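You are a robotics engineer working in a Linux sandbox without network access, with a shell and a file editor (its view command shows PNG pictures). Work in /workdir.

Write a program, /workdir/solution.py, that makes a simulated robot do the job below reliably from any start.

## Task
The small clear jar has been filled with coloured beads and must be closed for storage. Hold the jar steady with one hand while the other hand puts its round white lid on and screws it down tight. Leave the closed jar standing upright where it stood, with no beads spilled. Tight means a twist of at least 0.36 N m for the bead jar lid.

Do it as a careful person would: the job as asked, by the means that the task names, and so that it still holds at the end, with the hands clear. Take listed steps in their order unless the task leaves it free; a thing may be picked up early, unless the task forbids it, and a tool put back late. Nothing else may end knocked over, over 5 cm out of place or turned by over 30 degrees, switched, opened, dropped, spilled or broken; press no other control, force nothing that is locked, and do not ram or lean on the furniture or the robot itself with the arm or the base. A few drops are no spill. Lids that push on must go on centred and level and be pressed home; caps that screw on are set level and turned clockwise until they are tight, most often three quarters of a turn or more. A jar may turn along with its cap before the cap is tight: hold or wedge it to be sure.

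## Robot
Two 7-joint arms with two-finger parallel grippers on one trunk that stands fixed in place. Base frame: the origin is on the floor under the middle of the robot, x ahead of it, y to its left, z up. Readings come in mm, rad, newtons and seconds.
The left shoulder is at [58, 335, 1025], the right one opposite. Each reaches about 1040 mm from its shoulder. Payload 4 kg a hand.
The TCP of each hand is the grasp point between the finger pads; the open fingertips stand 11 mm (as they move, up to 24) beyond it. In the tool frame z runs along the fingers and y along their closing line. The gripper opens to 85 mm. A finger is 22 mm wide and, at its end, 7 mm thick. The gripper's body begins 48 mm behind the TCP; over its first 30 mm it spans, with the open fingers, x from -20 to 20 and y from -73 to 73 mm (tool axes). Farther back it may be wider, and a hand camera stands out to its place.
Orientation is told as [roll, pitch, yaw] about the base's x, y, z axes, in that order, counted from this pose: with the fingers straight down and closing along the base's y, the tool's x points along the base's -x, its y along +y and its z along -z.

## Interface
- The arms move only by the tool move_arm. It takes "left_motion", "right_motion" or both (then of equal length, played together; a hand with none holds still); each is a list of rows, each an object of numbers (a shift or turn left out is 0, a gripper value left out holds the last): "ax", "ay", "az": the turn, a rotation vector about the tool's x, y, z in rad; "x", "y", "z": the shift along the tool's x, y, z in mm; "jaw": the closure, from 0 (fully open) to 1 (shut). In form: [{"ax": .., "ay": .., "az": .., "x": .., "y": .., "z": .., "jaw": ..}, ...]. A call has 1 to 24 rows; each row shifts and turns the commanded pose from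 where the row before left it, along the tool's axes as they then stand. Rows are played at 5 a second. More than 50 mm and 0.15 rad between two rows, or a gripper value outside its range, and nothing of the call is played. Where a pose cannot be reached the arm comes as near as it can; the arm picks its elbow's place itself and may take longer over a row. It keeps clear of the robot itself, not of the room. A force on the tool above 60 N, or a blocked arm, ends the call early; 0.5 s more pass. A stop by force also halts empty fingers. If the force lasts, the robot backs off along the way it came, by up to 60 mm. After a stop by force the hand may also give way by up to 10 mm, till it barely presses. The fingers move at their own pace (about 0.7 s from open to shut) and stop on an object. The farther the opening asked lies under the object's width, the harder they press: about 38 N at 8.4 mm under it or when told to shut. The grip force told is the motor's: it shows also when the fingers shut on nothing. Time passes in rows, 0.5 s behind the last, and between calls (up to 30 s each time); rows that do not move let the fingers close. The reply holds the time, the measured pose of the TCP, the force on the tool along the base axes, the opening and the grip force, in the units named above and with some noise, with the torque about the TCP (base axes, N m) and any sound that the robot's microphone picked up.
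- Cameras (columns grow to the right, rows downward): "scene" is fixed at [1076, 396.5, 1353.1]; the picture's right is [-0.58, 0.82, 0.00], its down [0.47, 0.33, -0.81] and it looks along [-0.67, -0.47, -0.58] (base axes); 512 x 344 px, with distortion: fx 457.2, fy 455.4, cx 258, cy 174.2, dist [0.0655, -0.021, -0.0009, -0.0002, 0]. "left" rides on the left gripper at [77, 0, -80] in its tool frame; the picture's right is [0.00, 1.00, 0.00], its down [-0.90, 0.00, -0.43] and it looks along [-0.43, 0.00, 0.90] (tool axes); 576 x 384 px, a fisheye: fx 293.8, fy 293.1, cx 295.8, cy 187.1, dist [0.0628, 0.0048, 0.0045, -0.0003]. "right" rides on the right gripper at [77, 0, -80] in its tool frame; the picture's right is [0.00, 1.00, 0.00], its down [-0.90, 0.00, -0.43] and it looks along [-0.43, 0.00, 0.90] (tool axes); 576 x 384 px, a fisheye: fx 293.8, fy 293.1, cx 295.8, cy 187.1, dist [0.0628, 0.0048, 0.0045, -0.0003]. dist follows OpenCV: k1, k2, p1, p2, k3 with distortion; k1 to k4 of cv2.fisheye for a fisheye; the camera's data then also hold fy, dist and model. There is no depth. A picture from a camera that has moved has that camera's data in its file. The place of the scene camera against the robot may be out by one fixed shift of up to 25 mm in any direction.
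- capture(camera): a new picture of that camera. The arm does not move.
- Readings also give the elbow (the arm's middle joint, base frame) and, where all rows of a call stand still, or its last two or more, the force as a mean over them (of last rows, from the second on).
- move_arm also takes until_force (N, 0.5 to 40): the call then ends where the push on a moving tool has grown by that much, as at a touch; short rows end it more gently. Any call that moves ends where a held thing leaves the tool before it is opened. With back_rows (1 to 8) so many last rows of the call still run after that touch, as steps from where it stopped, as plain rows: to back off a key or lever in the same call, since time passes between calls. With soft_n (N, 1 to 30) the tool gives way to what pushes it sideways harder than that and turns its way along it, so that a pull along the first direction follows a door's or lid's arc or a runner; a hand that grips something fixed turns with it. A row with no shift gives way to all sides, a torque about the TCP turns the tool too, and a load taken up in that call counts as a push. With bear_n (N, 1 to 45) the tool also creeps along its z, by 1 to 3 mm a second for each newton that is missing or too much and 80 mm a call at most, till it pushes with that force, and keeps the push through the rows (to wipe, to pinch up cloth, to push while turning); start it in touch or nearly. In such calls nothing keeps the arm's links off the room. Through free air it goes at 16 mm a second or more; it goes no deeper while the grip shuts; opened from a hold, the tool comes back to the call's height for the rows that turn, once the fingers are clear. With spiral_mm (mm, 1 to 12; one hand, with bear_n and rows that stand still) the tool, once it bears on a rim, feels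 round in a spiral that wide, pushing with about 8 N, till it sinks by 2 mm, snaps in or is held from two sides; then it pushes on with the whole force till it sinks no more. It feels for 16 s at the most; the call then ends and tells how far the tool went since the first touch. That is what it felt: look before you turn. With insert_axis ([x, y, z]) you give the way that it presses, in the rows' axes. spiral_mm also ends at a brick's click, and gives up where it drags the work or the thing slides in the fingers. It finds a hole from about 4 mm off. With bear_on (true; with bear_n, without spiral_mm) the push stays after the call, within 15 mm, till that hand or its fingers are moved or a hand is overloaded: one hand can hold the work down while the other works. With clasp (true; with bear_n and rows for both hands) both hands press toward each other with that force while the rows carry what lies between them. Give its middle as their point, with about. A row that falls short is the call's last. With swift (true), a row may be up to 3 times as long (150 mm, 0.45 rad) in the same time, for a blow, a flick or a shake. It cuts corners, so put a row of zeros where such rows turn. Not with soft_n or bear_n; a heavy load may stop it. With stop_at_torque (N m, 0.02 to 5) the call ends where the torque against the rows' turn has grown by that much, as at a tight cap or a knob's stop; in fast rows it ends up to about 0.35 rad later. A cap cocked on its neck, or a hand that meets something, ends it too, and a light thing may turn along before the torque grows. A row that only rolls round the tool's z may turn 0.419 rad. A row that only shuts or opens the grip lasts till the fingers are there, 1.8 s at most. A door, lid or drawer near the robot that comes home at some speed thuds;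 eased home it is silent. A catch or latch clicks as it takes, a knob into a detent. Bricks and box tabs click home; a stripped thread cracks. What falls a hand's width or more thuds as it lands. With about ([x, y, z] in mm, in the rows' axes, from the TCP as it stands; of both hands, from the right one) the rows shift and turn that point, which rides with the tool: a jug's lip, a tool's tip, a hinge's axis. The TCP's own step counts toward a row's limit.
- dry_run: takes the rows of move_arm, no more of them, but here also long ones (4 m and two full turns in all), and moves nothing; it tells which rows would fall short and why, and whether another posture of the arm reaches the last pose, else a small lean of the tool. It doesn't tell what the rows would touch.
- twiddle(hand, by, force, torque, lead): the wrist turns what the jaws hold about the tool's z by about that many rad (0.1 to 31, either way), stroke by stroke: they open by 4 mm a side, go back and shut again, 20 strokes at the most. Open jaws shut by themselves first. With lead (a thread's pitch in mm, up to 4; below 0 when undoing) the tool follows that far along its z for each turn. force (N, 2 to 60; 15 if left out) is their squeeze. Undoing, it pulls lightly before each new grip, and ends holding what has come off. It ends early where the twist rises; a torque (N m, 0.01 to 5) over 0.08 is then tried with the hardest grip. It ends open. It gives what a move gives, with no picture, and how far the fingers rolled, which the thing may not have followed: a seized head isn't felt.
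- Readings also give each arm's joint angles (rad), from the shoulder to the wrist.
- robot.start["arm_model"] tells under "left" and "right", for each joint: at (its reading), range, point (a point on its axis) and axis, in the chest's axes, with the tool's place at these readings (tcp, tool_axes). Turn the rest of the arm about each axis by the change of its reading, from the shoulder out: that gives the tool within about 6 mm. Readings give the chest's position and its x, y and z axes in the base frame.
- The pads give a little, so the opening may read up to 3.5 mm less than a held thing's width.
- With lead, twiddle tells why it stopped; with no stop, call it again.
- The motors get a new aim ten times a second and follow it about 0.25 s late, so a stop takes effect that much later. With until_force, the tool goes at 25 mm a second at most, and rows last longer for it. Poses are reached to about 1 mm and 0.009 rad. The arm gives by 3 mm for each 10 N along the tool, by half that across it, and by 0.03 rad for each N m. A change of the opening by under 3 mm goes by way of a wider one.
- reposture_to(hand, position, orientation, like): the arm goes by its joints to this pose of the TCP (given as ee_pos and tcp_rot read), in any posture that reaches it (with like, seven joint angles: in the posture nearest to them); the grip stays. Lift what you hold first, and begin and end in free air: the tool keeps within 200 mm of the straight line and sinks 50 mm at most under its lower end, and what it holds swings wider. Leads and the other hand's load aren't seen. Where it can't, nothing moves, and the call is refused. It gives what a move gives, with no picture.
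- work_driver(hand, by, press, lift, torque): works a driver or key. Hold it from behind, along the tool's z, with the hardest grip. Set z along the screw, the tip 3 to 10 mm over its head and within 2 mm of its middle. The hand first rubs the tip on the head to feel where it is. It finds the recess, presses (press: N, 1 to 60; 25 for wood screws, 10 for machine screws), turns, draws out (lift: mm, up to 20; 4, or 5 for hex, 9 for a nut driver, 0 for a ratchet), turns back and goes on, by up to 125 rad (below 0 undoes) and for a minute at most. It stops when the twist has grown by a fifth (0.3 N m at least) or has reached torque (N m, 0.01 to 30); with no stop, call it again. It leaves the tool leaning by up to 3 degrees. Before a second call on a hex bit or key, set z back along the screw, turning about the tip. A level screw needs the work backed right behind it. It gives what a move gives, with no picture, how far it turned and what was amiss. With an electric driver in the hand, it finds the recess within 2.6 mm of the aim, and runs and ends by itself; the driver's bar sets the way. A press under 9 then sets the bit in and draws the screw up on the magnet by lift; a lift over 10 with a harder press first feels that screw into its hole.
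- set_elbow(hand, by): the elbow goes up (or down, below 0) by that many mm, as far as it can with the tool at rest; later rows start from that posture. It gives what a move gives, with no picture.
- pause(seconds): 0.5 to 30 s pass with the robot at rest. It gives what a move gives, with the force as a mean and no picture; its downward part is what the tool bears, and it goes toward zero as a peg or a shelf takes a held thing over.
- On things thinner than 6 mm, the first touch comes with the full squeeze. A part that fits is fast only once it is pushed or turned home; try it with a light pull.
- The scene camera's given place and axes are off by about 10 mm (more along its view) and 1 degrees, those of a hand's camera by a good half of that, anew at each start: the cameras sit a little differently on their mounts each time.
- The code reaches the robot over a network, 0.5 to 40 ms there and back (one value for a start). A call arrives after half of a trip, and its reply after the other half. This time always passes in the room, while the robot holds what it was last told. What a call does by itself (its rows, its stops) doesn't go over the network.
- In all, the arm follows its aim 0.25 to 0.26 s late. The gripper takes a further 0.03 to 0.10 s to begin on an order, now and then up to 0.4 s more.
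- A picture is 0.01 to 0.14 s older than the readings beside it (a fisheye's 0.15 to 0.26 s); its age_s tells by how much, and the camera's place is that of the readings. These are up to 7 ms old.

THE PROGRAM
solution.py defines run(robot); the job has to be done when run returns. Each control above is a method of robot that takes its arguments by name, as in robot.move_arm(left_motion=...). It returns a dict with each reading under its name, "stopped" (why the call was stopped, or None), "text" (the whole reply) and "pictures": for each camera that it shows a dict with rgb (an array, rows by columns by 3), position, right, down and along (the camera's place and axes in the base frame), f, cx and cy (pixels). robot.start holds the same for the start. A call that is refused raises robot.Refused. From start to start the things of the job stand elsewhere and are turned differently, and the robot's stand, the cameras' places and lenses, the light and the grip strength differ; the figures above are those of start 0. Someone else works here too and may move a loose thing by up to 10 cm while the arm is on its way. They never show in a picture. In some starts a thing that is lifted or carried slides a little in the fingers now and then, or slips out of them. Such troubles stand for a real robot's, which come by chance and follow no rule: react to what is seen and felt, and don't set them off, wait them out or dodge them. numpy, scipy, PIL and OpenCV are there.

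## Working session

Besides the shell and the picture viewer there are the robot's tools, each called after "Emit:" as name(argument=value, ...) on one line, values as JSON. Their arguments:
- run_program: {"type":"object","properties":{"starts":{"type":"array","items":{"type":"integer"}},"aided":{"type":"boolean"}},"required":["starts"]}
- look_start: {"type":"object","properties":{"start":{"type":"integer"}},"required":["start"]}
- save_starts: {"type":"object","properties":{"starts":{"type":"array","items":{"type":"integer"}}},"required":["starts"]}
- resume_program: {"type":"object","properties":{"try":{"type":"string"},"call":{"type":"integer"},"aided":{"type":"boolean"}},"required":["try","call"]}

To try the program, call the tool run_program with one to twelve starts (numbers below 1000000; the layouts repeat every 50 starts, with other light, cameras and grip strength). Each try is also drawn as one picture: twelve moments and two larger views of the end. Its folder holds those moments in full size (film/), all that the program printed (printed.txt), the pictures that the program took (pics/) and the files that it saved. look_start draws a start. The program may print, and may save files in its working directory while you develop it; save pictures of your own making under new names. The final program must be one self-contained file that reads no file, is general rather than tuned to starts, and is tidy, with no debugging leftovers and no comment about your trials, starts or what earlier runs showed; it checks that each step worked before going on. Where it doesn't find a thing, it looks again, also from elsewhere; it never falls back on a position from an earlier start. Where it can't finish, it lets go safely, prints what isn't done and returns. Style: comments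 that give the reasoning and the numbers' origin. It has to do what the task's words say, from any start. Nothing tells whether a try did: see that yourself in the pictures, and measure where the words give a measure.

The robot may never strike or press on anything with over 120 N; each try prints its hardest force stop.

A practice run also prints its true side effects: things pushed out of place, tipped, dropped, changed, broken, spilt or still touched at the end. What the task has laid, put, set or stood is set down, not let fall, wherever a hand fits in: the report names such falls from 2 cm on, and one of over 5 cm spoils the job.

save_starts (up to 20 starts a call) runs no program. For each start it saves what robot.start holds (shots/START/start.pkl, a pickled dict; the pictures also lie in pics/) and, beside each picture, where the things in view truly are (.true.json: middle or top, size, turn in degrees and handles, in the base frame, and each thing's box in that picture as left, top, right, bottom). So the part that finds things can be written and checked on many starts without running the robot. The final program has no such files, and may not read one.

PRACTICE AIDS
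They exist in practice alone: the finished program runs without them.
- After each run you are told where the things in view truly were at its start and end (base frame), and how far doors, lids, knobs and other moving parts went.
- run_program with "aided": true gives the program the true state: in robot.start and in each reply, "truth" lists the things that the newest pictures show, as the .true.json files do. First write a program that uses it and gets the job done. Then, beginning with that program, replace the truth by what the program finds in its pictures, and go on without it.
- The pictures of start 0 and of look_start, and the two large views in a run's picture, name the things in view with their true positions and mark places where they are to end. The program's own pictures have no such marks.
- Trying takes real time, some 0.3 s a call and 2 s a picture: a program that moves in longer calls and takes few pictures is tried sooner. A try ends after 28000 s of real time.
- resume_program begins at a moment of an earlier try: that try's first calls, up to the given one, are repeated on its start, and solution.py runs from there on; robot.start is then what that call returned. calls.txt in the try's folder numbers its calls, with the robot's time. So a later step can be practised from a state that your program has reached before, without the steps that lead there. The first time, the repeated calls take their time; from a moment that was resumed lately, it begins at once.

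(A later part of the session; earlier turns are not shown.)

```bash
cd /workdir && wc -l dev/main.py && sed -n 1,330p dev/main.py
```

```text
945 dev/main.py
"""Close the bead jar: the left hand holds it while the right hand sets its lid on and screws it tight.

1. Both hand cameras are calibrated on the desk's wood grain, and the jar and the lid are found.
2. If the two hands cannot work round the jar where it stands, it is first brought to a better spot.
3. The left hand holds the jar; the right hand fetches the lid, seats it and screws it down in strokes.
4. A jar that was moved is put back, and the hands withdraw.

Every step is checked. After a setback the hands let go, look again and carry on from what they see.
Lengths are in mm, angles in degrees, forces in N and twists in N m, all in the base frame.
"""
import itertools
from functools import partial

import cv2
import numpy as np
from scipy.optimize import least_squares
from scipy.spatial.transform import Rotation

UP = np.array([0.0, 0.0, 1.0])
HANDS = ("left", "right")

# The things, by their measured sizes.
LID_R, LID_H = 24.5, 11.0
TOP_R = 24.0                   # the lid's flat top, inside its rounded edge
JAR_R, JAR_H = 24.0, 56.0
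BEADS_R, BEADS_Z = 22.0, 10.0  # the layer of beads, the only part of the clear jar that shows well
TOP_ON_RIM = JAR_H + LID_H     # height of the lid's top while it lies on the rim,
TOP_SEATED = TOP_ON_RIM - 4.5  # once it has dropped over the neck,
TOP_TIGHT = TOP_SEATED - 3.0   # and after the
FULL_TURN = 270.0              # three quarters of a turn that close it
SINKING = (TOP_SEATED - TOP_TIGHT) / FULL_TURN
TWIST_NEEDED = 0.36            # the task's measure of tight
TWIST_NOISE = 0.02             # of the mean of both wrists' readings
TWIST_AIM = 0.56               # half as much again as is needed

# The robot.
SHOULDERS = {"left": np.array([58.0, 335.0, 1025.0]), "right": np.array([58.0, -335.0, 1025.0])}
WRIST = 309.5       # from the wrist's centre to the TCP
REACH = 715.0       # from the shoulder to the wrist's centre: 735 stretched, less a margin
FULL_OPENING = 85.0
POINTING_DOWN = np.diag([-1.0, 1.0, -1.0])    # the tool's axes when its orientation reads zero
FINGER_CORNER = np.array([-11.0, 0.0, 21.3])  # lowest point of a leaning finger when 49 mm open
HAND_BOXES = np.array([                # least and greatest x, y, z in the tool's frame
    [[-11, -43, -20], [11, 43, 22]],   # fingers, 70 mm open
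    [[-20, -73, -110], [20, 73, -20]],  # linkage
    [[37, -20, -100], [97, 20, -60]],  # camera
    [[-47, -47, -310], [75, 47, -110]],  # body and wrist
], float)

# The grips. The work is too far off for a hand that points straight down, so both lean outward.
JAR_TILT = 72.0      # the flattest that keeps the wrist 20 mm over the desk
LID_TILT = 45.0      # puts the hand's camera straight over the lid
HOLD_HEIGHT = 23.0   # low on the jar, clear of the other hand's fingers
CARRY_HEIGHT = 32.0  # under a screwed-on lid, with the fingertips over one that lies on the desk
APART = 108.0        # least angle between the hands' headings that leaves 25 mm between them
STROKE = 40.0
HOVER = 80.0         # over a grip, the fingers then clear the closed jar by 20 mm
SKIM = 8.0           # things are carried this low, so that a jar which slips out stays upright

# The first guess of the desk's height, and the part of its plane that the hands can reach.
DESK_GUESS = 800.0
AREA = (540.0, 1100.0, -460.0, 460.0)
MAP_STEP, SPOT_STEP = 2.0, 1.5  # cells of the map of clutter, and of the search for the things
CLUTTER_H = 30.0  # taken as the height of whatever is not bare desk; the things nearby are lower

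# Poses of the right hand as (position, heading, tilt, roll); the left hand mirrors them.
REST = ((640, -360, 1060), 0, 45, 0)
REST_JOINTS = [0.0, 0.3, 0.0, 1.9, 0.0, 0.2, 0.0]  # rad; elbow up, and every rolling joint in mid-range
LOOKOUTS = (((640, -200, 1020), 15, 50, 0), ((730, -170, 940), 60, 45, 0), ((760, -200, 930), 15, 25, 0),
            ((740, -220, 940), -25, 45, 0), ((730, -200, 930), 15, 65, 25), ((740, -200, 950), 25, 50, -25))


class Setback(Exception):
    """A step did not work out; the message says what was seen or felt."""


# ---------------------------------------------------------------- geometry

def ramp(x, zero, one):
    """0 at x = zero, 1 at x = one, level beyond both."""
    return np.clip((x - zero) / (one - zero), 0.0, 1.0)


def flat(vector):
    """Length of a vector's level part."""
    return np.hypot(vector[..., 0], vector[..., 1])


def lean(normal):
    """Angle of a unit vector from the vertical."""
    return np.degrees(np.arcsin(min(flat(normal), 1.0)))


def orient(heading, tilt, roll=0.0):
    """Tool axes (as columns) for fingers that lean by tilt from straight down, with the camera above."""
    return Rotation.from_euler("ZYZ", [heading, 180.0 - tilt, 180.0 + roll], degrees=True).as_matrix()


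def mirrored(hand, pose):
    """A pose of the tables above, for either hand."""
    (x, y, z), heading, tilt, roll = pose
    side = 1 if hand == "right" else -1
    return np.array([x, side * y, z], float), orient(side * heading, tilt, side * roll)


def raised(pose, height):
    return pose[0] + UP * height, pose[1]


def between(start, end, share):
    """The pose that lies that share of the way from start to end."""
    turn = Rotation.from_matrix(start[1].T @ end[1]).as_rotvec()
    return start[0] + share * (end[0] - start[0]), start[1] @ Rotation.from_rotvec(share * turn).as_matrix()


def jar_grip(foot, heading, height):
    """Pose with the jar between the pads, its axis 10 mm beyond the TCP so that the palm is clear."""
    axes = orient(heading, JAR_TILT)
    return foot + UP * height - 10.0 * axes[:, 2], axes


def lid_grip(top, heading, tilt=LID_TILT):
    """Pose with the fingers' corners at the lid's middle, 2 mm over its lower edge: off the desk or jar."""
    axes = orient(heading, tilt)
    return top - UP * (LID_H - 2.0) - axes @ FINGER_CORNER, axes


def plane_grid(area, z, step):
    """Points of a level grid over area = (x0, x1, y0, y1); rows run along x."""
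    x, y = np.meshgrid(np.arange(area[0], area[1], step), np.arange(area[2], area[3], step), indexing="ij")
    return np.stack([x, y, np.full(x.shape, z)], -1)


def ring_mean(image, inner, outer):
    """Mean of the image over a ring (radii in cells) round every cell."""
    k = np.arange(-int(outer), int(outer) + 1)
    radius = np.hypot(k[:, None], k[None])
    kernel = ((radius >= inner) & (radius <= outer)).astype(np.float32)
    return cv2.filter2D(image.astype(np.float32), -1, kernel / kernel.sum(), borderType=cv2.BORDER_CONSTANT)


# ---------------------------------------------------------------- seeing

class Mount:
    """Place and axes of a hand's camera in the tool's frame."""

    def __init__(self, picture, pose):
        tcp, axes = pose
        camera = np.array([picture["right"], picture["down"], picture["along"]]).T
        self.place = axes.T @ (np.array(picture["position"]) - tcp)
        self.axes = Rotation.from_matrix(axes.T @ camera).as_matrix()


class View:
    """A picture of a hand's camera, with maps (0 to 1) of what each pixel may show."""

    def __init__(self, picture, pose, mount):
        (self.tcp, self.tool), self.mount = pose, mount
        self.focal = np.array([picture["f"], picture["fy"]])
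        self.middle = np.array([picture["cx"], picture["cy"]])
        self.lens = np.r_[np.array(picture["dist"])[::-1], 1.0]
        self.rgb = np.asarray(picture["rgb"], np.float32)
        # Logarithms of colours against the desk's own are free of exposure and colour cast, and their
        # differences are free of shade. Wood has cool = 0 and anything grey or white about 0.4; tint is
        # 0 for all of those, so that only the beads' greens and pinks stand out in it.
        colour = np.log(cv2.GaussianBlur(self.rgb, (0, 0), 0.7) + 8)
        red, green, blue = np.moveaxis(colour - self.desk_colour(colour), -1, 0)
        cool = blue - red
        tint = green - (red + blue) / 2 + 0.09 * cool
        lit = ramp(green, -1.4, -1.0)  # the colour of darker pixels is mostly noise
        self.bare = ramp(abs(cool), 0.25, 0.15) * ramp(abs(tint), 0.1, 0.06) * lit
        self.white = ramp(cool, 0.15, 0.3) * ramp(abs(tint), 0.08, 0.04) * ramp(green, -0.45, -0.15)
        self.green, self.pink = ramp(tint, 0.02, 0.07) * lit, ramp(-tint, 0.03, 0.09) * lit
        self.lid_cues = np.dstack([np.exp(blue), 2 * cool])  # one or both drop across the lid's edge

    @property
    def eye(self):
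        return self.tcp + self.tool @ self.mount.place

    @property
    def axes(self):
        return self.tool @ self.mount.axes

    def sample(self, image, points, outside=0.0):
        """Values of one of this view's maps at a 2D array of points, by OpenCV's fisheye model."""
        ray = (points - self.eye) @ self.axes
        radius = np.maximum(flat(ray), 1e-9)
        angle = np.arctan2(radius, ray[..., 2])
        scale = angle * np.polyval(self.lens, angle ** 2) / radius
        pixel = (ray[..., :2] * scale[..., None] * self.focal + self.middle).astype(np.float32)
        return cv2.remap(image, pixel, None, cv2.INTER_LINEAR, borderValue=(outside,) * 3)

    def desk_colour(self, colour):
        """The commonest colour of the work area that is not near black."""
        seen = self.sample(colour, plane_grid(AREA, DESK_GUESS, 4.0), np.nan).reshape(-1, 3)
        seen = seen[seen[:, 1] > 3.9]
        key = np.c_[(seen[:, 0] - seen[:, 2]) / 0.06, seen[:, 1] / 0.1]
        counts, *edges = np.histogram2d(*key.T, bins=(np.arange(-10, 35), np.arange(35, 58)))
        peak = np.unravel_index(cv2.GaussianBlur(counts, (0, 0), 1.0).argmax(), counts.shape)
        mode = np.array([edges[0][peak[0]], edges[1][peak[1]]]) + 0.5
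        return np.median(seen[np.linalg.norm(key - mode, axis=1) < 2.5], axis=0)


def grain_features(view):
    """SIFT features of the bare desk, from the view redrawn as seen from above at 1 mm a cell."""
    grid = plane_grid(AREA, DESK_GUESS, 1.0)
    grey = view.sample(np.log(view.rgb.mean(2) + 20), grid, 4.5)
    detail = cv2.GaussianBlur(grey, (0, 0), 0.8) - cv2.GaussianBlur(grey, (0, 0), 8)
    detail /= np.sqrt(cv2.GaussianBlur(detail ** 2, (0, 0), 12)) + 0.005
    image = np.clip(128 + 45 * detail, 0, 255).astype(np.uint8)
    usable = cv2.GaussianBlur(view.sample(view.bare, grid), (0, 0), 4) > 0.9
    usable &= np.linalg.norm(grid - view.eye, axis=2) < 2 * (view.eye[2] - DESK_GUESS)  # not too slanted
    sift = cv2.SIFT_create(2500, edgeThreshold=15)
    found = sorted({(*k.pt, k.size, k.octave) for k in sift.detect(image, usable.astype(np.uint8))})
    # All redrawings lie the same way round, so the features need no direction of their own.
    keys, looks = sift.compute(image, [cv2.KeyPoint(u, v, size, 0, 0, octave) for u, v, size, octave in found])
    return grid[0, 0] + np.array([[k.pt[1], k.pt[0], 0.0] for k in keys]).reshape(-1, 3), looks


def match_grain(views):
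    """Features that two views share: the views' indices, and the rays in the camera's own axes."""
    features = [grain_features(view) for view in views]
    pairs, rays = [], []
    for pair in itertools.combinations(range(len(views)), 2):
        (p, p_looks), (q, q_looks) = (features[i] for i in pair)
        if min(len(p), len(q)) < 2:
            continue
        near = (flat(p[:, None] - q[None]) < 45).astype(np.uint8)  # what a misplaced camera can explain
        for best in cv2.BFMatcher().knnMatch(p_looks, q_looks, 2, mask=near):
            if len(best) == 2 and best[0].distance < 0.7 * best[1].distance:
                ends = p[best[0].queryIdx], q[best[0].trainIdx]
                pairs.append(pair)
                rays.append([(end - views[i].eye) @ views[i].axes for i, end in zip(pair, ends)])
    return np.array(pairs), np.array(rays)


def calibrate(views):
    """Correct one camera's mount until its views agree; return the desk's height and points on it.

    The mount as given is off by some 6 mm, while the lid has to meet the neck within 1.5 mm.
    """
    mount = views[0].mount
    pairs, rays = match_grain(views)
    if len(pairs) < 100:
        raise Setback("the desk shows too little grain to calibrate a camera on")
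    tcps, tools = np.array([v.tcp for v in views])[pairs], np.array([v.tool for v in views])[pairs]

    def unpack(x):
        return mount.place + x[:3], mount.axes @ Rotation.from_rotvec(x[3:6] / 100).as_matrix(), DESK_GUESS + x[6]

    def hits(x):
        place, axes, desk = unpack(x)
        eyes, ways = tcps + tools @ place, np.einsum("npij,npj->npi", tools, rays @ axes.T)
        return (eyes + ways * (desk - eyes[..., 2:]) / ways[..., 2:])[..., :2]

    def misfit(x):
        return np.diff(hits(x), axis=1)[:, 0] @ weights

    # Features are placed better across the grain than along it, so the weights follow their scatter.
    x, weights, keep = np.zeros(7), np.eye(2) / 3, np.ones(len(pairs), bool)
    for _ in range(5):
        x = least_squares(lambda x: np.r_[misfit(x)[keep].ravel(), x / 10], x, loss="cauchy").x
        keep = flat(misfit(x)) < 3
        weights = weights @ np.linalg.cholesky(np.linalg.inv(np.cov(misfit(x)[keep].T)))
    points = hits(x)[keep].mean(1)
    mount.place, mount.axes, desk = unpack(x)
    return desk, points


def on_wood(view, desk):
    """Map (0 to 1) of the places that have bare desk on at least one side, unlike the things on the mat."""
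    bare = view.sample(view.bare, plane_grid(AREA, desk, SPOT_STEP))
    return ramp(ring_mean(bare, 30 / SPOT_STEP, 42 / SPOT_STEP), 0.05, 0.25)


def spot_beads(view, desk):
    """Best match for a disc of green and pink specks: (sureness, 1 at the threshold; the jar's foot)."""
    grid, radius = plane_grid(AREA, desk + BEADS_Z, SPOT_STEP), BEADS_R / SPOT_STEP
    green, pink = view.sample(view.green, grid), view.sample(view.pink, grid)
    greens, pinks = ring_mean(green, 0, radius), ring_mean(pink, 0, radius)
    score = greens + pinks - ring_mean(green + pink, radius + 2, radius + 8)
    score *= ramp(np.minimum(greens, pinks), 0.0, 0.04) * on_wood(view, desk)
    best = np.unravel_index(score.argmax(), score.shape)
    return score[best] / 0.2, grid[best] - UP * BEADS_Z  # beads score 0.3 to 0.7, other things under 0.1


def spot_lid(view, desk, top):
    """Best match for a white disc whose top is that high: (sureness, 1 at the threshold; foot)."""
    grid, radius = plane_grid(AREA, desk + top - LID_H / 2, SPOT_STEP), LID_R / SPOT_STEP
    white = view.sample(view.white, grid)
    score = (ring_mean(white, 0, radius - 0.7) - 1.5 * ring_mean(white, radius + 2.7, radius + 8)) * on_wood(view, desk)
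    best = np.unravel_index(score.argmax(), score.shape)
    return score[best] / 0.7, np.r_[grid[best][:2], desk]  # the lid scores 0.85 to 1, labels up to 0.55


def fit_beads(view, foot):
    """Refine the jar's foot by fitting a disc to its beads."""
    grid = plane_grid((foot[0] - 36, foot[0] + 36, foot[1] - 36, foot[1] + 36), foot[2] + BEADS_Z, 0.4)
    beads = cv2.GaussianBlur(view.sample(view.green + view.pink, grid), (0, 0), 1.0)
    # Closing by 5 mm fills in the single beads that are neither green nor pink.
    beads = cv2.morphologyEx(beads, cv2.MORPH_CLOSE, cv2.getStructuringElement(cv2.MORPH_ELLIPSE, (13, 13)))

    def misfit(x):
        return (ramp(flat(grid[..., :2] - x[:2]), x[2] + 1.5, x[2] - 1.5) - beads).ravel()

    return np.r_[least_squares(misfit, [foot[0], foot[1], BEADS_R]).x[:2], foot[2]]


def spokes_round(normal, count):
    """Unit vectors all round a normal, at right angles to it."""
    first = np.cross(normal, [1.0, 0.0, 0.0])
    turns = np.linspace(0, 2 * np.pi, count, endpoint=False)[:, None] * normal
    return Rotation.from_rotvec(turns).apply(first / np.linalg.norm(first))


def search_lid(views, top, normal, tool):
    """Rough middle and normal of a lid that may have slid along the pads or swung between them.

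    The best guess has the clearest edge all round. A fit alone can settle on the lid's lower edge.
    """
    slides = np.arange(-9.0, 9.1, 1.5)
    tops = top + np.array(list(itertools.product(slides, (-1.5, 0.0, 1.5), slides))) @ tool.T
    guesses = []
    for swing in np.radians(np.arange(-21, 22, 3)):
        swung = Rotation.from_rotvec(swing * tool[:, 1]).apply(normal)
        spokes, score = spokes_round(swung, 36), 0.0
        for view in views:
            inside, outside = (view.sample(view.lid_cues, tops[:, None] + spokes * radius, np.nan)
                               for radius in (TOP_R - 1.2, TOP_R + 1.2))
            score += np.tanh(np.nan_to_num(inside - outside).max(2) / 0.3).mean(1)
```

```bash
cd /workdir && sed -n 330,640p dev/main.py
```

```text
            score += np.tanh(np.nan_to_num(inside - outside).max(2) / 0.3).mean(1)
        guesses.append((score.max(), tops[score.argmax()], swung))
    return max(guesses, key=lambda guess: guess[0])[1:]


def fit_lid(view, top, normal=UP, freedom=2, reaches=(7.0, 4.0, 2.0, 1.2)):
    """Fit the edge of the lid's top, searching ever closer round it.

    With a freedom of 2 the top only shifts in its own plane, with 3 it may also rise, and with 5 also
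    lean. Returns its middle, its normal and the share of the edge that fits.
    """
    for reach in reaches:
        spokes, radii = spokes_round(normal, 72), TOP_R + np.arange(-reach, reach + 0.01, 0.1)
        frame = np.vstack([spokes_round(normal, 4)[:2], normal])
        cues = view.sample(view.lid_cues, top + spokes[:, None] * radii[:, None], np.nan)
        drop = np.nan_to_num(-np.gradient(cv2.GaussianBlur(cues, (9, 1), 2.0), axis=1)).max(2)
        rays = top + spokes * radii[drop.argmax(1), None] - view.eye

        def unpack(x):
            x = np.r_[x, np.zeros(5 - len(x))]
            tipped = normal + x[3:] @ frame[:2] / TOP_R
            return top + x[:3] @ frame, tipped / np.linalg.norm(tipped)

        def misfit(x):
            middle, axis = unpack(x)
            hits = view.eye + rays * ((middle - view.eye) @ axis / (rays @ axis))[:, None]
            return np.linalg.norm(hits - middle, axis=1) - TOP_R

        x = least_squares(misfit, np.zeros(freedom), loss="cauchy", f_scale=reach / 6).x
        share = (abs(misfit(x)) < 0.8).mean()
        top, normal = unpack(x)
    return top, normal, share


# ---------------------------------------------------------------- planning

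# Points on and in the hand's boxes, 15 mm apart at the most.
HAND_POINTS = np.vstack([
    list(itertools.product(*(np.linspace(a, b, int((b - a) / 15) + 2) for a, b in box.T))) for box in HAND_BOXES])


def spare_reach(hand, *poses):
    """How much farther the arm could stretch at the farthest of these poses."""
    return min(REACH - np.linalg.norm(tcp - WRIST * axes[:, 2] - SHOULDERS[hand]) for tcp, axes in poses)


def hand_points(pose):
    return pose[0] + HAND_POINTS @ pose[1].T


def gap_between_hands(one, other):
    points = ((hand_points(one) - other[0]) @ other[1])[:, None]
    return np.linalg.norm(points - np.clip(points, HAND_BOXES[:, 0], HAND_BOXES[:, 1]), axis=2).min()


class Desk:
    """The desk's height, its extent and where it is bare, and the choice of grips that follows."""

    def __init__(self, height, points):
        self.height = height
        self.grid = plane_grid(AREA, height, MAP_STEP)
        # The floor is wooden too, so only matched grain proves that there is desk; strays are dropped.
        counts = np.zeros(self.grid.shape[:2], np.float32)
        np.add.at(counts, self.cells(points), 1)
        points = points[cv2.boxFilter(counts, -1, (21, 21), normalize=False)[self.cells(points)] >= 10]
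        self.outline = cv2.convexHull(points.astype(np.float32))
        self.bare = self.grid[..., 0] < points[:, 0].min()
        self.room = None  # distance to the nearest clutter
        self.wary = True

    def cells(self, points):
        index = np.rint((points[..., :2] - self.grid[0, 0, :2]) / MAP_STEP).astype(int)
        return tuple(np.moveaxis(np.clip(index, 0, np.array(self.grid.shape[:2]) - 1), -1, 0))

    def mark_bare(self, mask):
        self.bare |= mask
        self.room = cv2.distanceTransform(self.bare.astype(np.uint8), cv2.DIST_L2, 5) * MAP_STEP

    def note_view(self, view):
        """A place is bare once any view has shown wood there."""
        self.mark_bare(cv2.GaussianBlur(view.sample(view.bare, self.grid), (0, 0), 1.5) > 0.7)

    def note_thing(self, foot):
        """The jar and the lid are no clutter: they are allowed for one by one."""
        self.mark_bare(flat(self.grid - foot) < 40)

    def hand_fits(self, pose):
        """Whether the hand keeps 8 mm from the clutter; it comes straight down, so its way does too."""
        points = hand_points(pose)
        return not self.wary or (self.room[self.cells(points[points[:, 2] < self.height + CLUTTER_H])] > 8).all()

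    def hurdle(self, source, target, lid):
        """Height of what lies in the jar's straight way; a way that leads off from the lid is free."""
        way = np.linspace(source, target, 30)
        if self.room[self.cells(way)].min() < JAR_R + 4:
            return CLUTTER_H
        if lid is not None and flat(way - lid).min() < min(JAR_R + LID_R + 12, flat(source - lid) - 3):
            return LID_H
        return 0.0

    def screwing_plan(self, jar, lid):
        """Headings to hold the jar, start a stroke and pick the lid (with its tilt), or None."""
        choices = []
        for hold, extra in itertools.product(np.arange(-100.0, -34.0, 5.0), (0.0, 6.0, 12.0)):
            start = hold + APART + extra + STROKE
            holder = jar_grip(jar, hold, HOLD_HEIGHT)
            first, last = (lid_grip(jar + UP * TOP_SEATED, h) for h in (start, start - STROKE))
            spare = min(spare_reach("left", holder), spare_reach("right", first, raised(first, 30), last))
            if spare > 0:
                choices.append((min(spare, 30.0) + extra / 2 - abs(hold + 65) / 10, hold, start))
        for _, hold, start in sorted(choices, reverse=True)[:12]:
            holder = jar_grip(jar, hold, HOLD_HEIGHT)
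            if self.hand_fits(holder):
                pick = (start, LID_TILT) if lid is None else self.picking_plan(jar, lid, holder, start)
                if pick:
                    return hold, start, *pick
        return None

    def picking_plan(self, jar, lid, holder, start):
        """Heading and tilt to fetch the lid past the held jar, or None; a lid far off needs more tilt."""
        headings = sorted(np.arange(-20.0, 101.0, 10.0), key=lambda h: abs(h - start + 20))
        for tilt, heading in itertools.product((LID_TILT, LID_TILT + 13), headings):
            grip = lid_grip(lid + UP * LID_H, heading, tilt)
            if spare_reach("right", grip, raised(grip, HOVER)) < 0 or not self.hand_fits(grip):
                continue
            points = hand_points(grip)
            if flat(points[points[:, 2] < jar[2] + JAR_H + 10] - jar).min() < JAR_R + 10:
                continue
            lifted, over_jar = raised(grip, JAR_H + 10), lid_grip(jar + UP * (TOP_ON_RIM + 10), start, tilt)
            way = [grip, raised(grip, HOVER)] + [between(lifted, over_jar, s) for s in np.linspace(0, 0.8, 5)]
            if all(gap_between_hands(pose, holder) > 15 for pose in way):
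                return heading, tilt
        return None

    def carrying_plan(self, source, target):
        """Hand and heading to carry the jar without turning it, or None."""
        choices = []
        for hand, heading in itertools.product(HANDS, np.arange(-70.0, 71.0, 10.0)):
            grips = [jar_grip(foot, heading, CARRY_HEIGHT) for foot in (source, target)]
            spare = spare_reach(hand, *grips)
            outward = source - SHOULDERS[hand]
            bend = abs(heading - np.degrees(np.arctan2(outward[1], outward[0])))
            if spare > 0 and bend < 60:
                choices.append((min(spare, 40.0) - bend / 5, hand, heading, grips))
        for _, hand, heading, grips in sorted(choices, key=lambda choice: -choice[0]):
            if all(self.hand_fits(between(*grips, s)) for s in np.linspace(0, 1, 4)):
                return hand, heading
        return None

    def work_spot(self, jar, lid):
        """The nearest bare spot where the job can be done, best with nothing in the way there."""
        spots = [spot for spot in plane_grid(AREA, self.height, 20.0).reshape(-1, 3)
                 if cv2.pointPolygonTest(self.outline, tuple(spot[:2]), True) > 15
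                 and self.room[self.cells(spot)] > 60 and (lid is None or flat(spot - lid) > 130)]
        for spot in sorted(spots, key=lambda spot: flat(spot - jar) + 20 * self.hurdle(jar, spot, lid)):
            # The plan must also hold if the jar lands a little aside.
            shifts = (0, 0, 0), (8, 0, 0), (0, 8, 0), (0, -8, 0)
            if self.carrying_plan(jar, spot) and all(self.screwing_plan(spot + shift, lid) for shift in shifts):
                return spot
        self.wary = False  # flat things count as clutter too; from now on the hands' light touch has to do
        raise Setback("there is no spot on the desk where both hands can work on the jar")


# ---------------------------------------------------------------- moving

class Arms:
    """Moves to poses in the base frame, where the robot takes steps from its last commanded pose."""

    def __init__(self, robot):
        self.robot, self.reading = robot, robot.start
        self.aim = {hand: self.pose(hand) for hand in HANDS}
        self.mounts = {}

    def pose(self, hand):
        turn = Rotation.from_euler("xyz", self.reading[hand + "_tcp_rot"]).as_matrix()
        return np.array(self.reading[hand + "_ee_pos"], float), turn @ POINTING_DOWN

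    def height(self, hand):
        return self.reading[hand + "_ee_pos"][2]

    def force(self, hand):
        return np.array(self.reading[hand + "_ft_force"], float)

    def twist(self, hand, axis):
        """Torque on the hand about the vertical through a point."""
        lever = self.pose(hand)[0] - axis
        return self.reading[hand + "_wrist_torque"][2] + np.cross(lever, self.force(hand))[2] / 1000

    def holds(self, hand):
        """Whether the fingers press on something as wide as the jar or lid (it reads up to 3.5 less)."""
        return 43 < self.reading[hand + "_width"] < 52 and self.reading[hand + "_finger_force"] > 8

    def send(self, motions, **options):
        """Play rows for one or both hands, with one still row to settle; returns why it stopped early."""
        count, text = max(len(rows) for rows in motions.values()) + 1, ""
        for first in range(0, count, 24):
            part = {hand + "_motion": (rows + [{"x": 0.0}] * (count - len(rows)))[first:first + 24]
                    for hand, rows in motions.items()}
            self.reading = self.robot.move_arm(**part, **options)
            text += self.reading["text"]
            if self.reading["stopped"]:
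                break
        for hand in HANDS:  # a hand that was stopped or fell short goes on from where it is
            if self.reading["stopped"] or f"{hand} hand out of reach" in text:
                self.aim[hand] = self.pose(hand)
        return self.reading["stopped"]

    def rows_to(self, hand, goal, step):
        """Rows for a straight way to the goal, under the limits of 50 mm and 0.15 rad a row."""
        start = self.aim[hand]
        turn = Rotation.from_matrix(start[1].T @ goal[1]).as_rotvec()
        count = int(max(np.linalg.norm(goal[0] - start[0]) / step, np.linalg.norm(turn) / 0.13)) + 1
        self.aim[hand] = goal
        return [dict(zip(("x", "y", "z", "ax", "ay", "az"),
                         (np.r_[(goal[0] - start[0]) @ between(start, goal, i / count)[1], turn] / count).tolist()))
                for i in range(count)]

    def push(self, hand, goal):
        """A short move of a hand that is in touch, and so may not quite arrive."""
        stopped = self.send({hand: self.rows_to(hand, goal, 5.0)})
        if stopped:
            raise Setback(f"the {hand} hand was stopped: {stopped}")

    def go(self, step=40.0, **goals):
        """Move the hands (left=, right=) through free air and check that they arrived."""
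        stopped = self.send({hand: self.rows_to(hand, goal, step) for hand, goal in goals.items()})
        if stopped:
            raise Setback(f"a move was stopped: {stopped}")
        # A long move may land 5 mm off, which the next one makes good by itself.
        for hand, goal in goals.items():
            if np.linalg.norm(self.pose(hand)[0] - goal[0]) > 10:
                raise Setback(f"the {hand} hand does not reach its pose")

    def feel(self, hand, rise, force, step):
        """Move straight up or down until a touch of that force; returns whether it stopped early."""
        tcp, axes = self.aim[hand]
        stopped = self.send({hand: self.rows_to(hand, (tcp + UP * rise, axes), step)}, until_force=force)
        if stopped and "as much as was asked" in stopped:  # then the commanded pose stays on its line
            self.aim[hand] = np.r_[tcp[:2], self.height(hand)], axes
        return bool(stopped)

    def set_down(self, hand, depth):
        """Lower a held thing until it bears, about that far down; returns whether it was felt to."""
        ground = self.height(hand) - depth
        for _ in range(3):  # a touch that comes much too early may only have been a jolt
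            touched = self.feel(hand, ground - 6 - self.height(hand), 3.0, 1.5)
            if not touched or self.height(hand) < ground + 3:
                break
        return touched and self.holds(hand)

    def open(self, hand, width):
        self.send({hand: [{"jaw": 1 - width / FULL_OPENING}]})

    def shut(self, hand):
        self.send({hand: [{"jaw": 1.0}]})
        return self.holds(hand)

    def look(self, hand):
        picture = self.robot.capture(camera=hand)["pictures"][hand]
        if hand not in self.mounts:
            self.mounts[hand] = Mount(picture, self.pose(hand))
        return View(picture, self.pose(hand), self.mounts[hand])

    def settle(self, hand):
        """Go to the rest by the joints, in a posture that leaves all of them room for the work."""
        tcp, axes = mirrored(hand, REST)
        angles = Rotation.from_matrix(axes @ POINTING_DOWN).as_euler("xyz")
        self.reading = self.robot.reposture_to(hand=hand, position=tcp.tolist(), orientation=angles.tolist(),
                                               like=REST_JOINTS)
        self.aim[hand] = self.pose(hand)

    def both_to(self, pose):
        self.go(**{hand: mirrored(hand, pose) for hand in HANDS})


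# ---------------------------------------------------------------- the job

class Job:
    def __init__(self, robot):
        self.arms = Arms(robot)
        self.mishaps = Setback, robot.Refused
        self.desk = None
        self.home = None         # where the jar stood when it was first gripped
        self.over_work = None    # the right hand's pose over the place where the jar was last held
        self.lid_place = None    # the grip that the lid was fetched with
        self.range_error = None  # of the right camera's distance to the lid, in the tool's frame
        self.capped = False      # the lid is on the jar,
        self.turned = 0.0        # has been screwed this far
        self.tight = False       # and is tight

    # ---- finding the things

    def survey(self):
        """Calibrate both cameras from the lookouts and map the desk."""
        for hand in HANDS:
            self.arms.settle(hand)
        views = {hand: [] for hand in HANDS}
        for pose in LOOKOUTS:
            self.arms.both_to(pose)
            for hand in HANDS:
                views[hand].append(self.arms.look(hand))
        heights, points = zip(*(calibrate(views[hand]) for hand in HANDS))
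        self.desk = Desk(np.mean(heights), np.vstack(points))
        for view in views["left"] + views["right"]:
            self.desk.note_view(view)

    def see(self, view, thing):
        """(Sureness, foot) of the "jar" or the "lid" in a view. A capped jar is known by its lid."""
        if thing == "jar" and not self.capped:
            sure, foot = spot_beads(view, self.desk.height)
            return sure, fit_beads(view, foot) if sure >= 1 else foot
```

```bash
cd /workdir && sed -n 640,1000p dev/main.py
```

```text
            return sure, fit_beads(view, foot) if sure >= 1 else foot
        top = TOP_TIGHT if self.tight else TOP_SEATED if self.capped else LID_H
        sure, foot = spot_lid(view, self.desk.height, top)
        if sure < 1 and self.capped:  # at a slant it may blend with white things behind, but the beads show
            sure, foot = spot_beads(view, self.desk.height)
            sure = min(sure, 1.0)
        if sure >= 1:
            foot[:2] = fit_lid(view, foot + UP * top)[0][:2]
        return sure, foot

    def find(self):
        """Look from one lookout after another; returns the jar's foot, and the lid's if it is off."""
        best = {thing: (0.0, None) for thing in (["jar"] if self.capped else ["jar", "lid"])}
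        for pose in LOOKOUTS:
            self.arms.both_to(pose)
            for hand in HANDS:
                view = self.arms.look(hand)
                self.desk.note_view(view)
                for thing in best:
                    best[thing] = max(best[thing], self.see(view, thing), key=lambda seen: seen[0])
            missing = [thing for thing in best if best[thing][0] < 1]
            if not missing:
                break
        self.arms.both_to(REST)
        if missing:
            raise Setback("the " + " and the ".join(missing) + " cannot be seen on the desk")
        for _, foot in best.values():
            self.desk.note_thing(foot)
        return best["jar"][1], None if self.capped else best["lid"][1]

    def see_again(self, hand, thing, foot):
        """A thing's foot from close by; someone may have moved it since the last look."""
        sure, now = self.see(self.arms.look(hand), thing)
        if sure < 1 or flat(now - foot) > 15:
            raise Setback(f"the {thing} is no longer where it was seen")
        return now

    def lid_lies_on_jar(self):
        """Look straight down on the jar; only from there can a lid on it be told from one behind it."""
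        self.arms.go(right=self.over_work)
        view = self.arms.look("right")
        self.arms.go(right=mirrored("right", REST))
        sure, foot = spot_lid(view, self.desk.height, TOP_SEATED)
        return sure >= 1 and flat(foot - view.eye) < 30

    # ---- gripping and carrying

    def take(self, hand, thing, foot, grip_at, opening):
        """Come down round a thing and grip it. Returns its foot as last seen."""
        arms = self.arms
        arms.open(hand, opening)
        arms.go(**{hand: raised(grip_at(foot), HOVER)})
        foot = self.see_again(hand, thing, foot)
        arms.go(**{hand: raised(grip_at(foot), HOVER - 15)})
        if arms.feel(hand, 15 - HOVER, 6.0, 5.0):
            raise Setback(f"the {hand} hand met something on its way down to the {thing}")
        if not arms.shut(hand):
            raise Setback(f"the {hand} hand has no hold on the {thing}")
        if thing == "jar" and self.home is None:
            self.home = foot
        return foot

    def release(self, hand):
        """Open the hand, take it straight up clear of the jar and back to its rest."""
        arms = self.arms
        arms.open(hand, 66.0)
        rise = self.desk.height + CARRY_HEIGHT + HOVER - arms.height(hand)
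        if rise > 0:
            arms.go(step=20.0, **{hand: raised(arms.aim[hand], rise)})
        arms.go(**{hand: mirrored(hand, REST)})
        arms.open(hand, FULL_OPENING)
        arms.settle(hand)

    def carry(self, source, target, lid):
        """Carry the jar just over the desk, gently for the beads' sake, and set it down by touch."""
        plan = self.desk.carrying_plan(source, target)
        if plan is None:
            self.desk.wary = False
            raise Setback("neither hand can carry the jar there")
        (hand, heading), arms = plan, self.arms
        source = self.take(hand, "jar", source, lambda foot: jar_grip(foot, heading, CARRY_HEIGHT), 70.0)
        lift = SKIM + self.desk.hurdle(source, target, lid)
        arms.go(step=4.0, **{hand: raised(arms.aim[hand], lift)})
        arms.go(step=15.0, **{hand: raised(jar_grip(target, heading, CARRY_HEIGHT), lift)})
        if not arms.set_down(hand, lift):
            raise Setback("the jar was not felt to land")
        self.release(hand)

    def hold_jar(self, jar, hold, start):
        """Hold the jar with the left hand; returns its foot as the right arm will meet it.

        The arms' readings differ by a millimetre or two. So the right camera measures the jar from
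        the attitude in which it will measure the lid, and its own errors cancel.
        """
        arms = self.arms
        self.over_work = raised(lid_grip(jar + UP * TOP_SEATED, start), 30)
        arms.go(right=self.over_work)
        by_right = self.see_again("right", "jar", jar)
        arms.go(right=mirrored("right", REST))
        by_left = self.take("left", "jar", by_right, lambda foot: jar_grip(foot, hold, HOLD_HEIGHT), 70.0)
        if flat(by_left - by_right) > 5:
            raise Setback("the jar has moved between two looks")
        tcp, axes = arms.pose("left")
        return by_right + axes[:, 1] * (axes[:, 1] @ (tcp - by_left))  # the fingers draw it to their middle

    # ---- the lid

    def fetch_lid(self, lid, jar, pick, tilt, start):
        """Bring the lid 10 mm over the jar's rim; returns where its top should then be."""
        arms, self.turned = self.arms, 0.0
        lid = self.take("right", "lid", lid, lambda foot: lid_grip(foot + UP * LID_H, pick, tilt), 62.0)
        self.lid_place = arms.aim["right"]
        # On the desk the lid's height is known, which shows how far off the height from its size is.
        # Once lifted, the same lid in the same grip measures another 1.4 mm lower.
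        view = arms.look("right")
        known, ranged = (fit_lid(view, lid + UP * LID_H, UP, freedom)[0] for freedom in (2, 3))
        self.range_error = (ranged - known - 1.4 * UP) @ view.tool
        top = jar + UP * (TOP_ON_RIM + 10)
        arms.go(step=15.0, right=raised(self.lid_place, JAR_H + 10))
        arms.go(step=25.0, right=lid_grip(top, start, tilt))
        return top

    def see_lid_in_hand(self, top, normal):
        """Middle and normal of the lid's top over the jar, given where they are expected.

        The left camera sees it from the side, which tells its lean; the right camera sees it from
        above, which tells its place, and its height by its size.
        """
        side, above = self.arms.look("left"), self.arms.look("right")
        top, normal = search_lid([side, above], top, normal, above.tool)
        _, normal, side_share = fit_lid(side, top, normal, 5, reaches=(3.0, 2.0, 1.2))
        top, _, above_share = fit_lid(above, top, normal, 3, reaches=(3.0, 2.0, 1.2))
        if not self.arms.holds("right") or min(side_share, above_share) < 0.6 or lean(normal) > 15:
            raise Setback("the lid does not sit well between the fingers")
        return top - above.tool @ self.range_error, normal

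    def seat_lid(self, jar, top):
        """Lower the lid, level, until it drops over the neck; returns the foot of its axis.

        It drops only within 1.5 mm of the axis, and pressing it about would tip the jar in the
        holding fingers. So it is touched down lightly, each time where the axis most likely is.
        """
        arms, normal = self.arms, UP
        places = plane_grid((-8, 8.1, -8, 8.1), 0.0, 0.5) + jar
        belief = (1 + (flat(places - jar) / 2.5) ** 2) ** -2.5  # about 1.5 mm of scatter, with long tails
        held_at, drift, on_rim = arms.height("left"), np.zeros(3), 0.0
        for _ in range(30):
            top, normal = self.see_lid_in_hand(top, normal)
            height = top[2] - jar[2] - max(arms.height("left") - held_at, 0.0)  # the holder may give way
            if height < TOP_ON_RIM + 3.5 and lean(normal) < 5:  # dropped in on one side only, it leans by 8
                # All heights may be off by the same 2 mm, so a doubtful one is held against the others.
                on_rim = max(on_rim, min(height, TOP_ON_RIM + 2))
                if height < max(TOP_SEATED + 1.5, on_rim - 3):
                    self.capped = True
                    return np.r_[top[:2], jar[2]]
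                belief *= 1 - 0.9 * ramp(height, TOP_SEATED, TOP_ON_RIM - 1) * ramp(flat(places - top), 1.8, 0.8)
            place = places[np.unravel_index(ring_mean(belief, 0, 2.5).argmax(), belief.shape)]
            # The lid may have shifted in the fingers; a lean under 2.5 degrees is within the fit's error.
            tcp, axes = arms.pose("right")
            level = Rotation.from_rotvec(np.cross(normal, UP) * (lean(normal) > 2.5)).as_matrix()
            offset, normal, axes = axes.T @ (top - tcp), level @ normal, level @ arms.aim["right"][1]
            drift[:2] += 0.6 * (tcp - arms.aim["right"][0] - drift)[:2]  # the arm may keep landing to one side
            if height < TOP_ON_RIM + 4:
                arms.go(step=4.0, right=raised(arms.aim["right"], TOP_ON_RIM + 5 - height))
            arms.go(step=4.0, right=(place - drift + UP * (TOP_ON_RIM + 4) - axes @ offset, axes))
            if not arms.feel("right", -16.0, 3.0, 1.0):
                raise Setback("the lid did not meet the jar")
            tcp, axes = arms.pose("right")
            top = tcp + axes @ offset
        raise Setback("the lid does not drop over the neck")

    def turn_lid(self, jar, start, sense):
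        """Turn the lid about the jar's axis in up to 12 strokes, clockwise if sense is 1, back if -1.

        Yields the twist after each step; the fingers stay shut when the caller leaves off.
        """
        arms, top = self.arms, jar
        for _ in range(12):
            heading = start if sense > 0 else start - STROKE
            top = np.r_[top[:2], jar[2] + max(TOP_SEATED - SINKING * self.turned, TOP_TIGHT)]
            arms.open("right", 59.0)
            arms.go(step=5.0, right=lid_grip(top, heading))
            if not (arms.shut("right") and arms.holds("left")):
                raise Setback("a hand has lost its hold during the screwing")
            left, twist = STROKE, 0.0
            while left > 0:
                # At its seat the twist grows by 0.045 a degree, so no step can overshoot by much.
                step = min(np.clip((TWIST_AIM - twist) / 0.05, 2.0, 8.0), left)
                left, heading, self.turned = left - step, heading - sense * step, self.turned + sense * step
                # Yield to side loads and keep 4 N on the thread, at half the arms' give of 0.3 mm/N.
                top = top + np.clip(0.15 * (arms.force("right") - 4 * UP), -1, 1) - UP * SINKING * sense * step
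                arms.push("right", lid_grip(top, heading))
                twist = (arms.twist("right", top) - arms.twist("left", top)) / 2
                yield twist

    def screw_lid(self, jar, start):
        """Screw the lid down until the twist says that it is tight; returns the greatest twist.

        Weak fingers let the jar slip before the aim is reached, at a twist that rises and falls
        every 30 degrees. The lid stays as tight as the greatest twist that it was given.
        """
        peak, enough = 0.0, FULL_TURN + 75  # by then, that fall and rise has come twice
        for twist in self.turn_lid(jar, start, 1):
            peak = max(peak, twist)
            if twist > 0.3 and self.turned < FULL_TURN - 90:
                self.unscrew_lid(jar, start)
                raise Setback("the lid jams too early to be on straight")
            if twist > TWIST_NEEDED + 5.5 * TWIST_NOISE:
                enough = min(enough, self.turned + 8)  # fingers that hold reach the aim in half of that
            if twist >= TWIST_AIM or self.turned >= enough and peak > TWIST_NEEDED + 3 * TWIST_NOISE:
                return peak
        raise Setback("the lid turns without getting tight")

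    def unscrew_lid(self, jar, start):
        for _ in self.turn_lid(jar, start, -1):
            if self.turned < -20:
                break
        self.turned = 0.0

    def lay_lid_back(self):
        """Take the lid back over its place on the desk, unless a light pull shows that its thread holds."""
        arms = self.arms
        if not arms.feel("right", 6.0, 5.0, 1.0):
            over = raised(self.lid_place, JAR_H + 15)
            arms.go(step=15.0, right=raised(arms.aim["right"], over[0][2] - arms.height("right")))
            arms.go(step=25.0, right=over)
            arms.go(step=15.0, right=raised(self.lid_place, 15))

    # ---- the whole

    def close_jar(self):
        if self.desk is None:
            self.survey()
        if self.lid_place is not None:  # after a setback; a lid that slips out may land on the jar
            self.capped = self.lid_lies_on_jar()
        jar, lid = self.find()
        if not self.desk.screwing_plan(jar, lid):
            self.carry(jar, self.desk.work_spot(jar, lid), lid)
            jar, lid = self.find()
        plan = self.desk.screwing_plan(jar, lid)
        if plan is None:
            raise Setback("the jar does not stand where both hands can work on it")
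        hold, start, pick, tilt = plan
        jar = self.hold_jar(jar, hold, start)
        if not self.capped:
            jar = self.seat_lid(jar, self.fetch_lid(lid, jar, pick, tilt, start))
        elif self.turned == 0:  # it may lie on the rim or round the neck, and this grip suits both
            lid = self.take("right", "lid", jar, lambda foot: lid_grip(foot + UP * (TOP_SEATED + 2), start), 62.0)
            jar = self.seat_lid(jar, lid + UP * (TOP_SEATED + 2))
        else:
            self.arms.go(right=self.over_work)
        twist = self.screw_lid(jar, start)
        self.tight = True
        print(f"The lid is tight: {twist:.2f} N m after {self.turned:.0f} degrees.")
        self.release("right")
        self.release("left")

    def put_jar_back(self):
        """See that the jar stands where it stood, and carry it there if it does not."""
        jar, lid = self.find()
        if flat(jar - self.home) > 10:
            self.carry(jar, self.home, lid)
            if flat(self.find()[0] - self.home) > 10:
                raise Setback("the jar does not stand in its place")

    def withdraw(self, hand):
        """Set down what the hand holds, let go of it and go to rest."""
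        if self.arms.holds(hand):
            self.arms.feel(hand, -SKIM - CLUTTER_H - 6, 3.0, 1.5)
        self.release(hand)

    def let_go(self):
        """Leave everything at rest and the hands clear, as far as each part of that works out."""
        parts = [partial(self.withdraw, "right"), partial(self.withdraw, "left")]
        if self.arms.holds("left") and self.arms.holds("right") and not self.tight:
            parts.insert(0, self.lay_lid_back)
        for part in parts:
            try:
                part()
            except self.mishaps as setback:
                print("While letting go:", setback)

    def attempt(self, step):
        """Try a step once, and let go after a setback; returns whether it worked."""
        try:
            step()
            return True
        except self.mishaps as setback:
            print("Setback:", setback)
        if self.desk is not None:
            self.let_go()
        return False


def run(robot):
    job = Job(robot)
    for _ in range(8):
        if not job.tight:
            job.attempt(job.close_jar)
    in_place = job.home is None or any(job.attempt(job.put_jar_back) for _ in range(5))
    if not job.tight:
        print("Not done: the lid is not screwed on tight.")
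    if not in_place:
        print("Not done: the jar was not seen to stand in its place.")
    if job.tight and in_place:
        print("Done: the closed jar stands in its place.")
```

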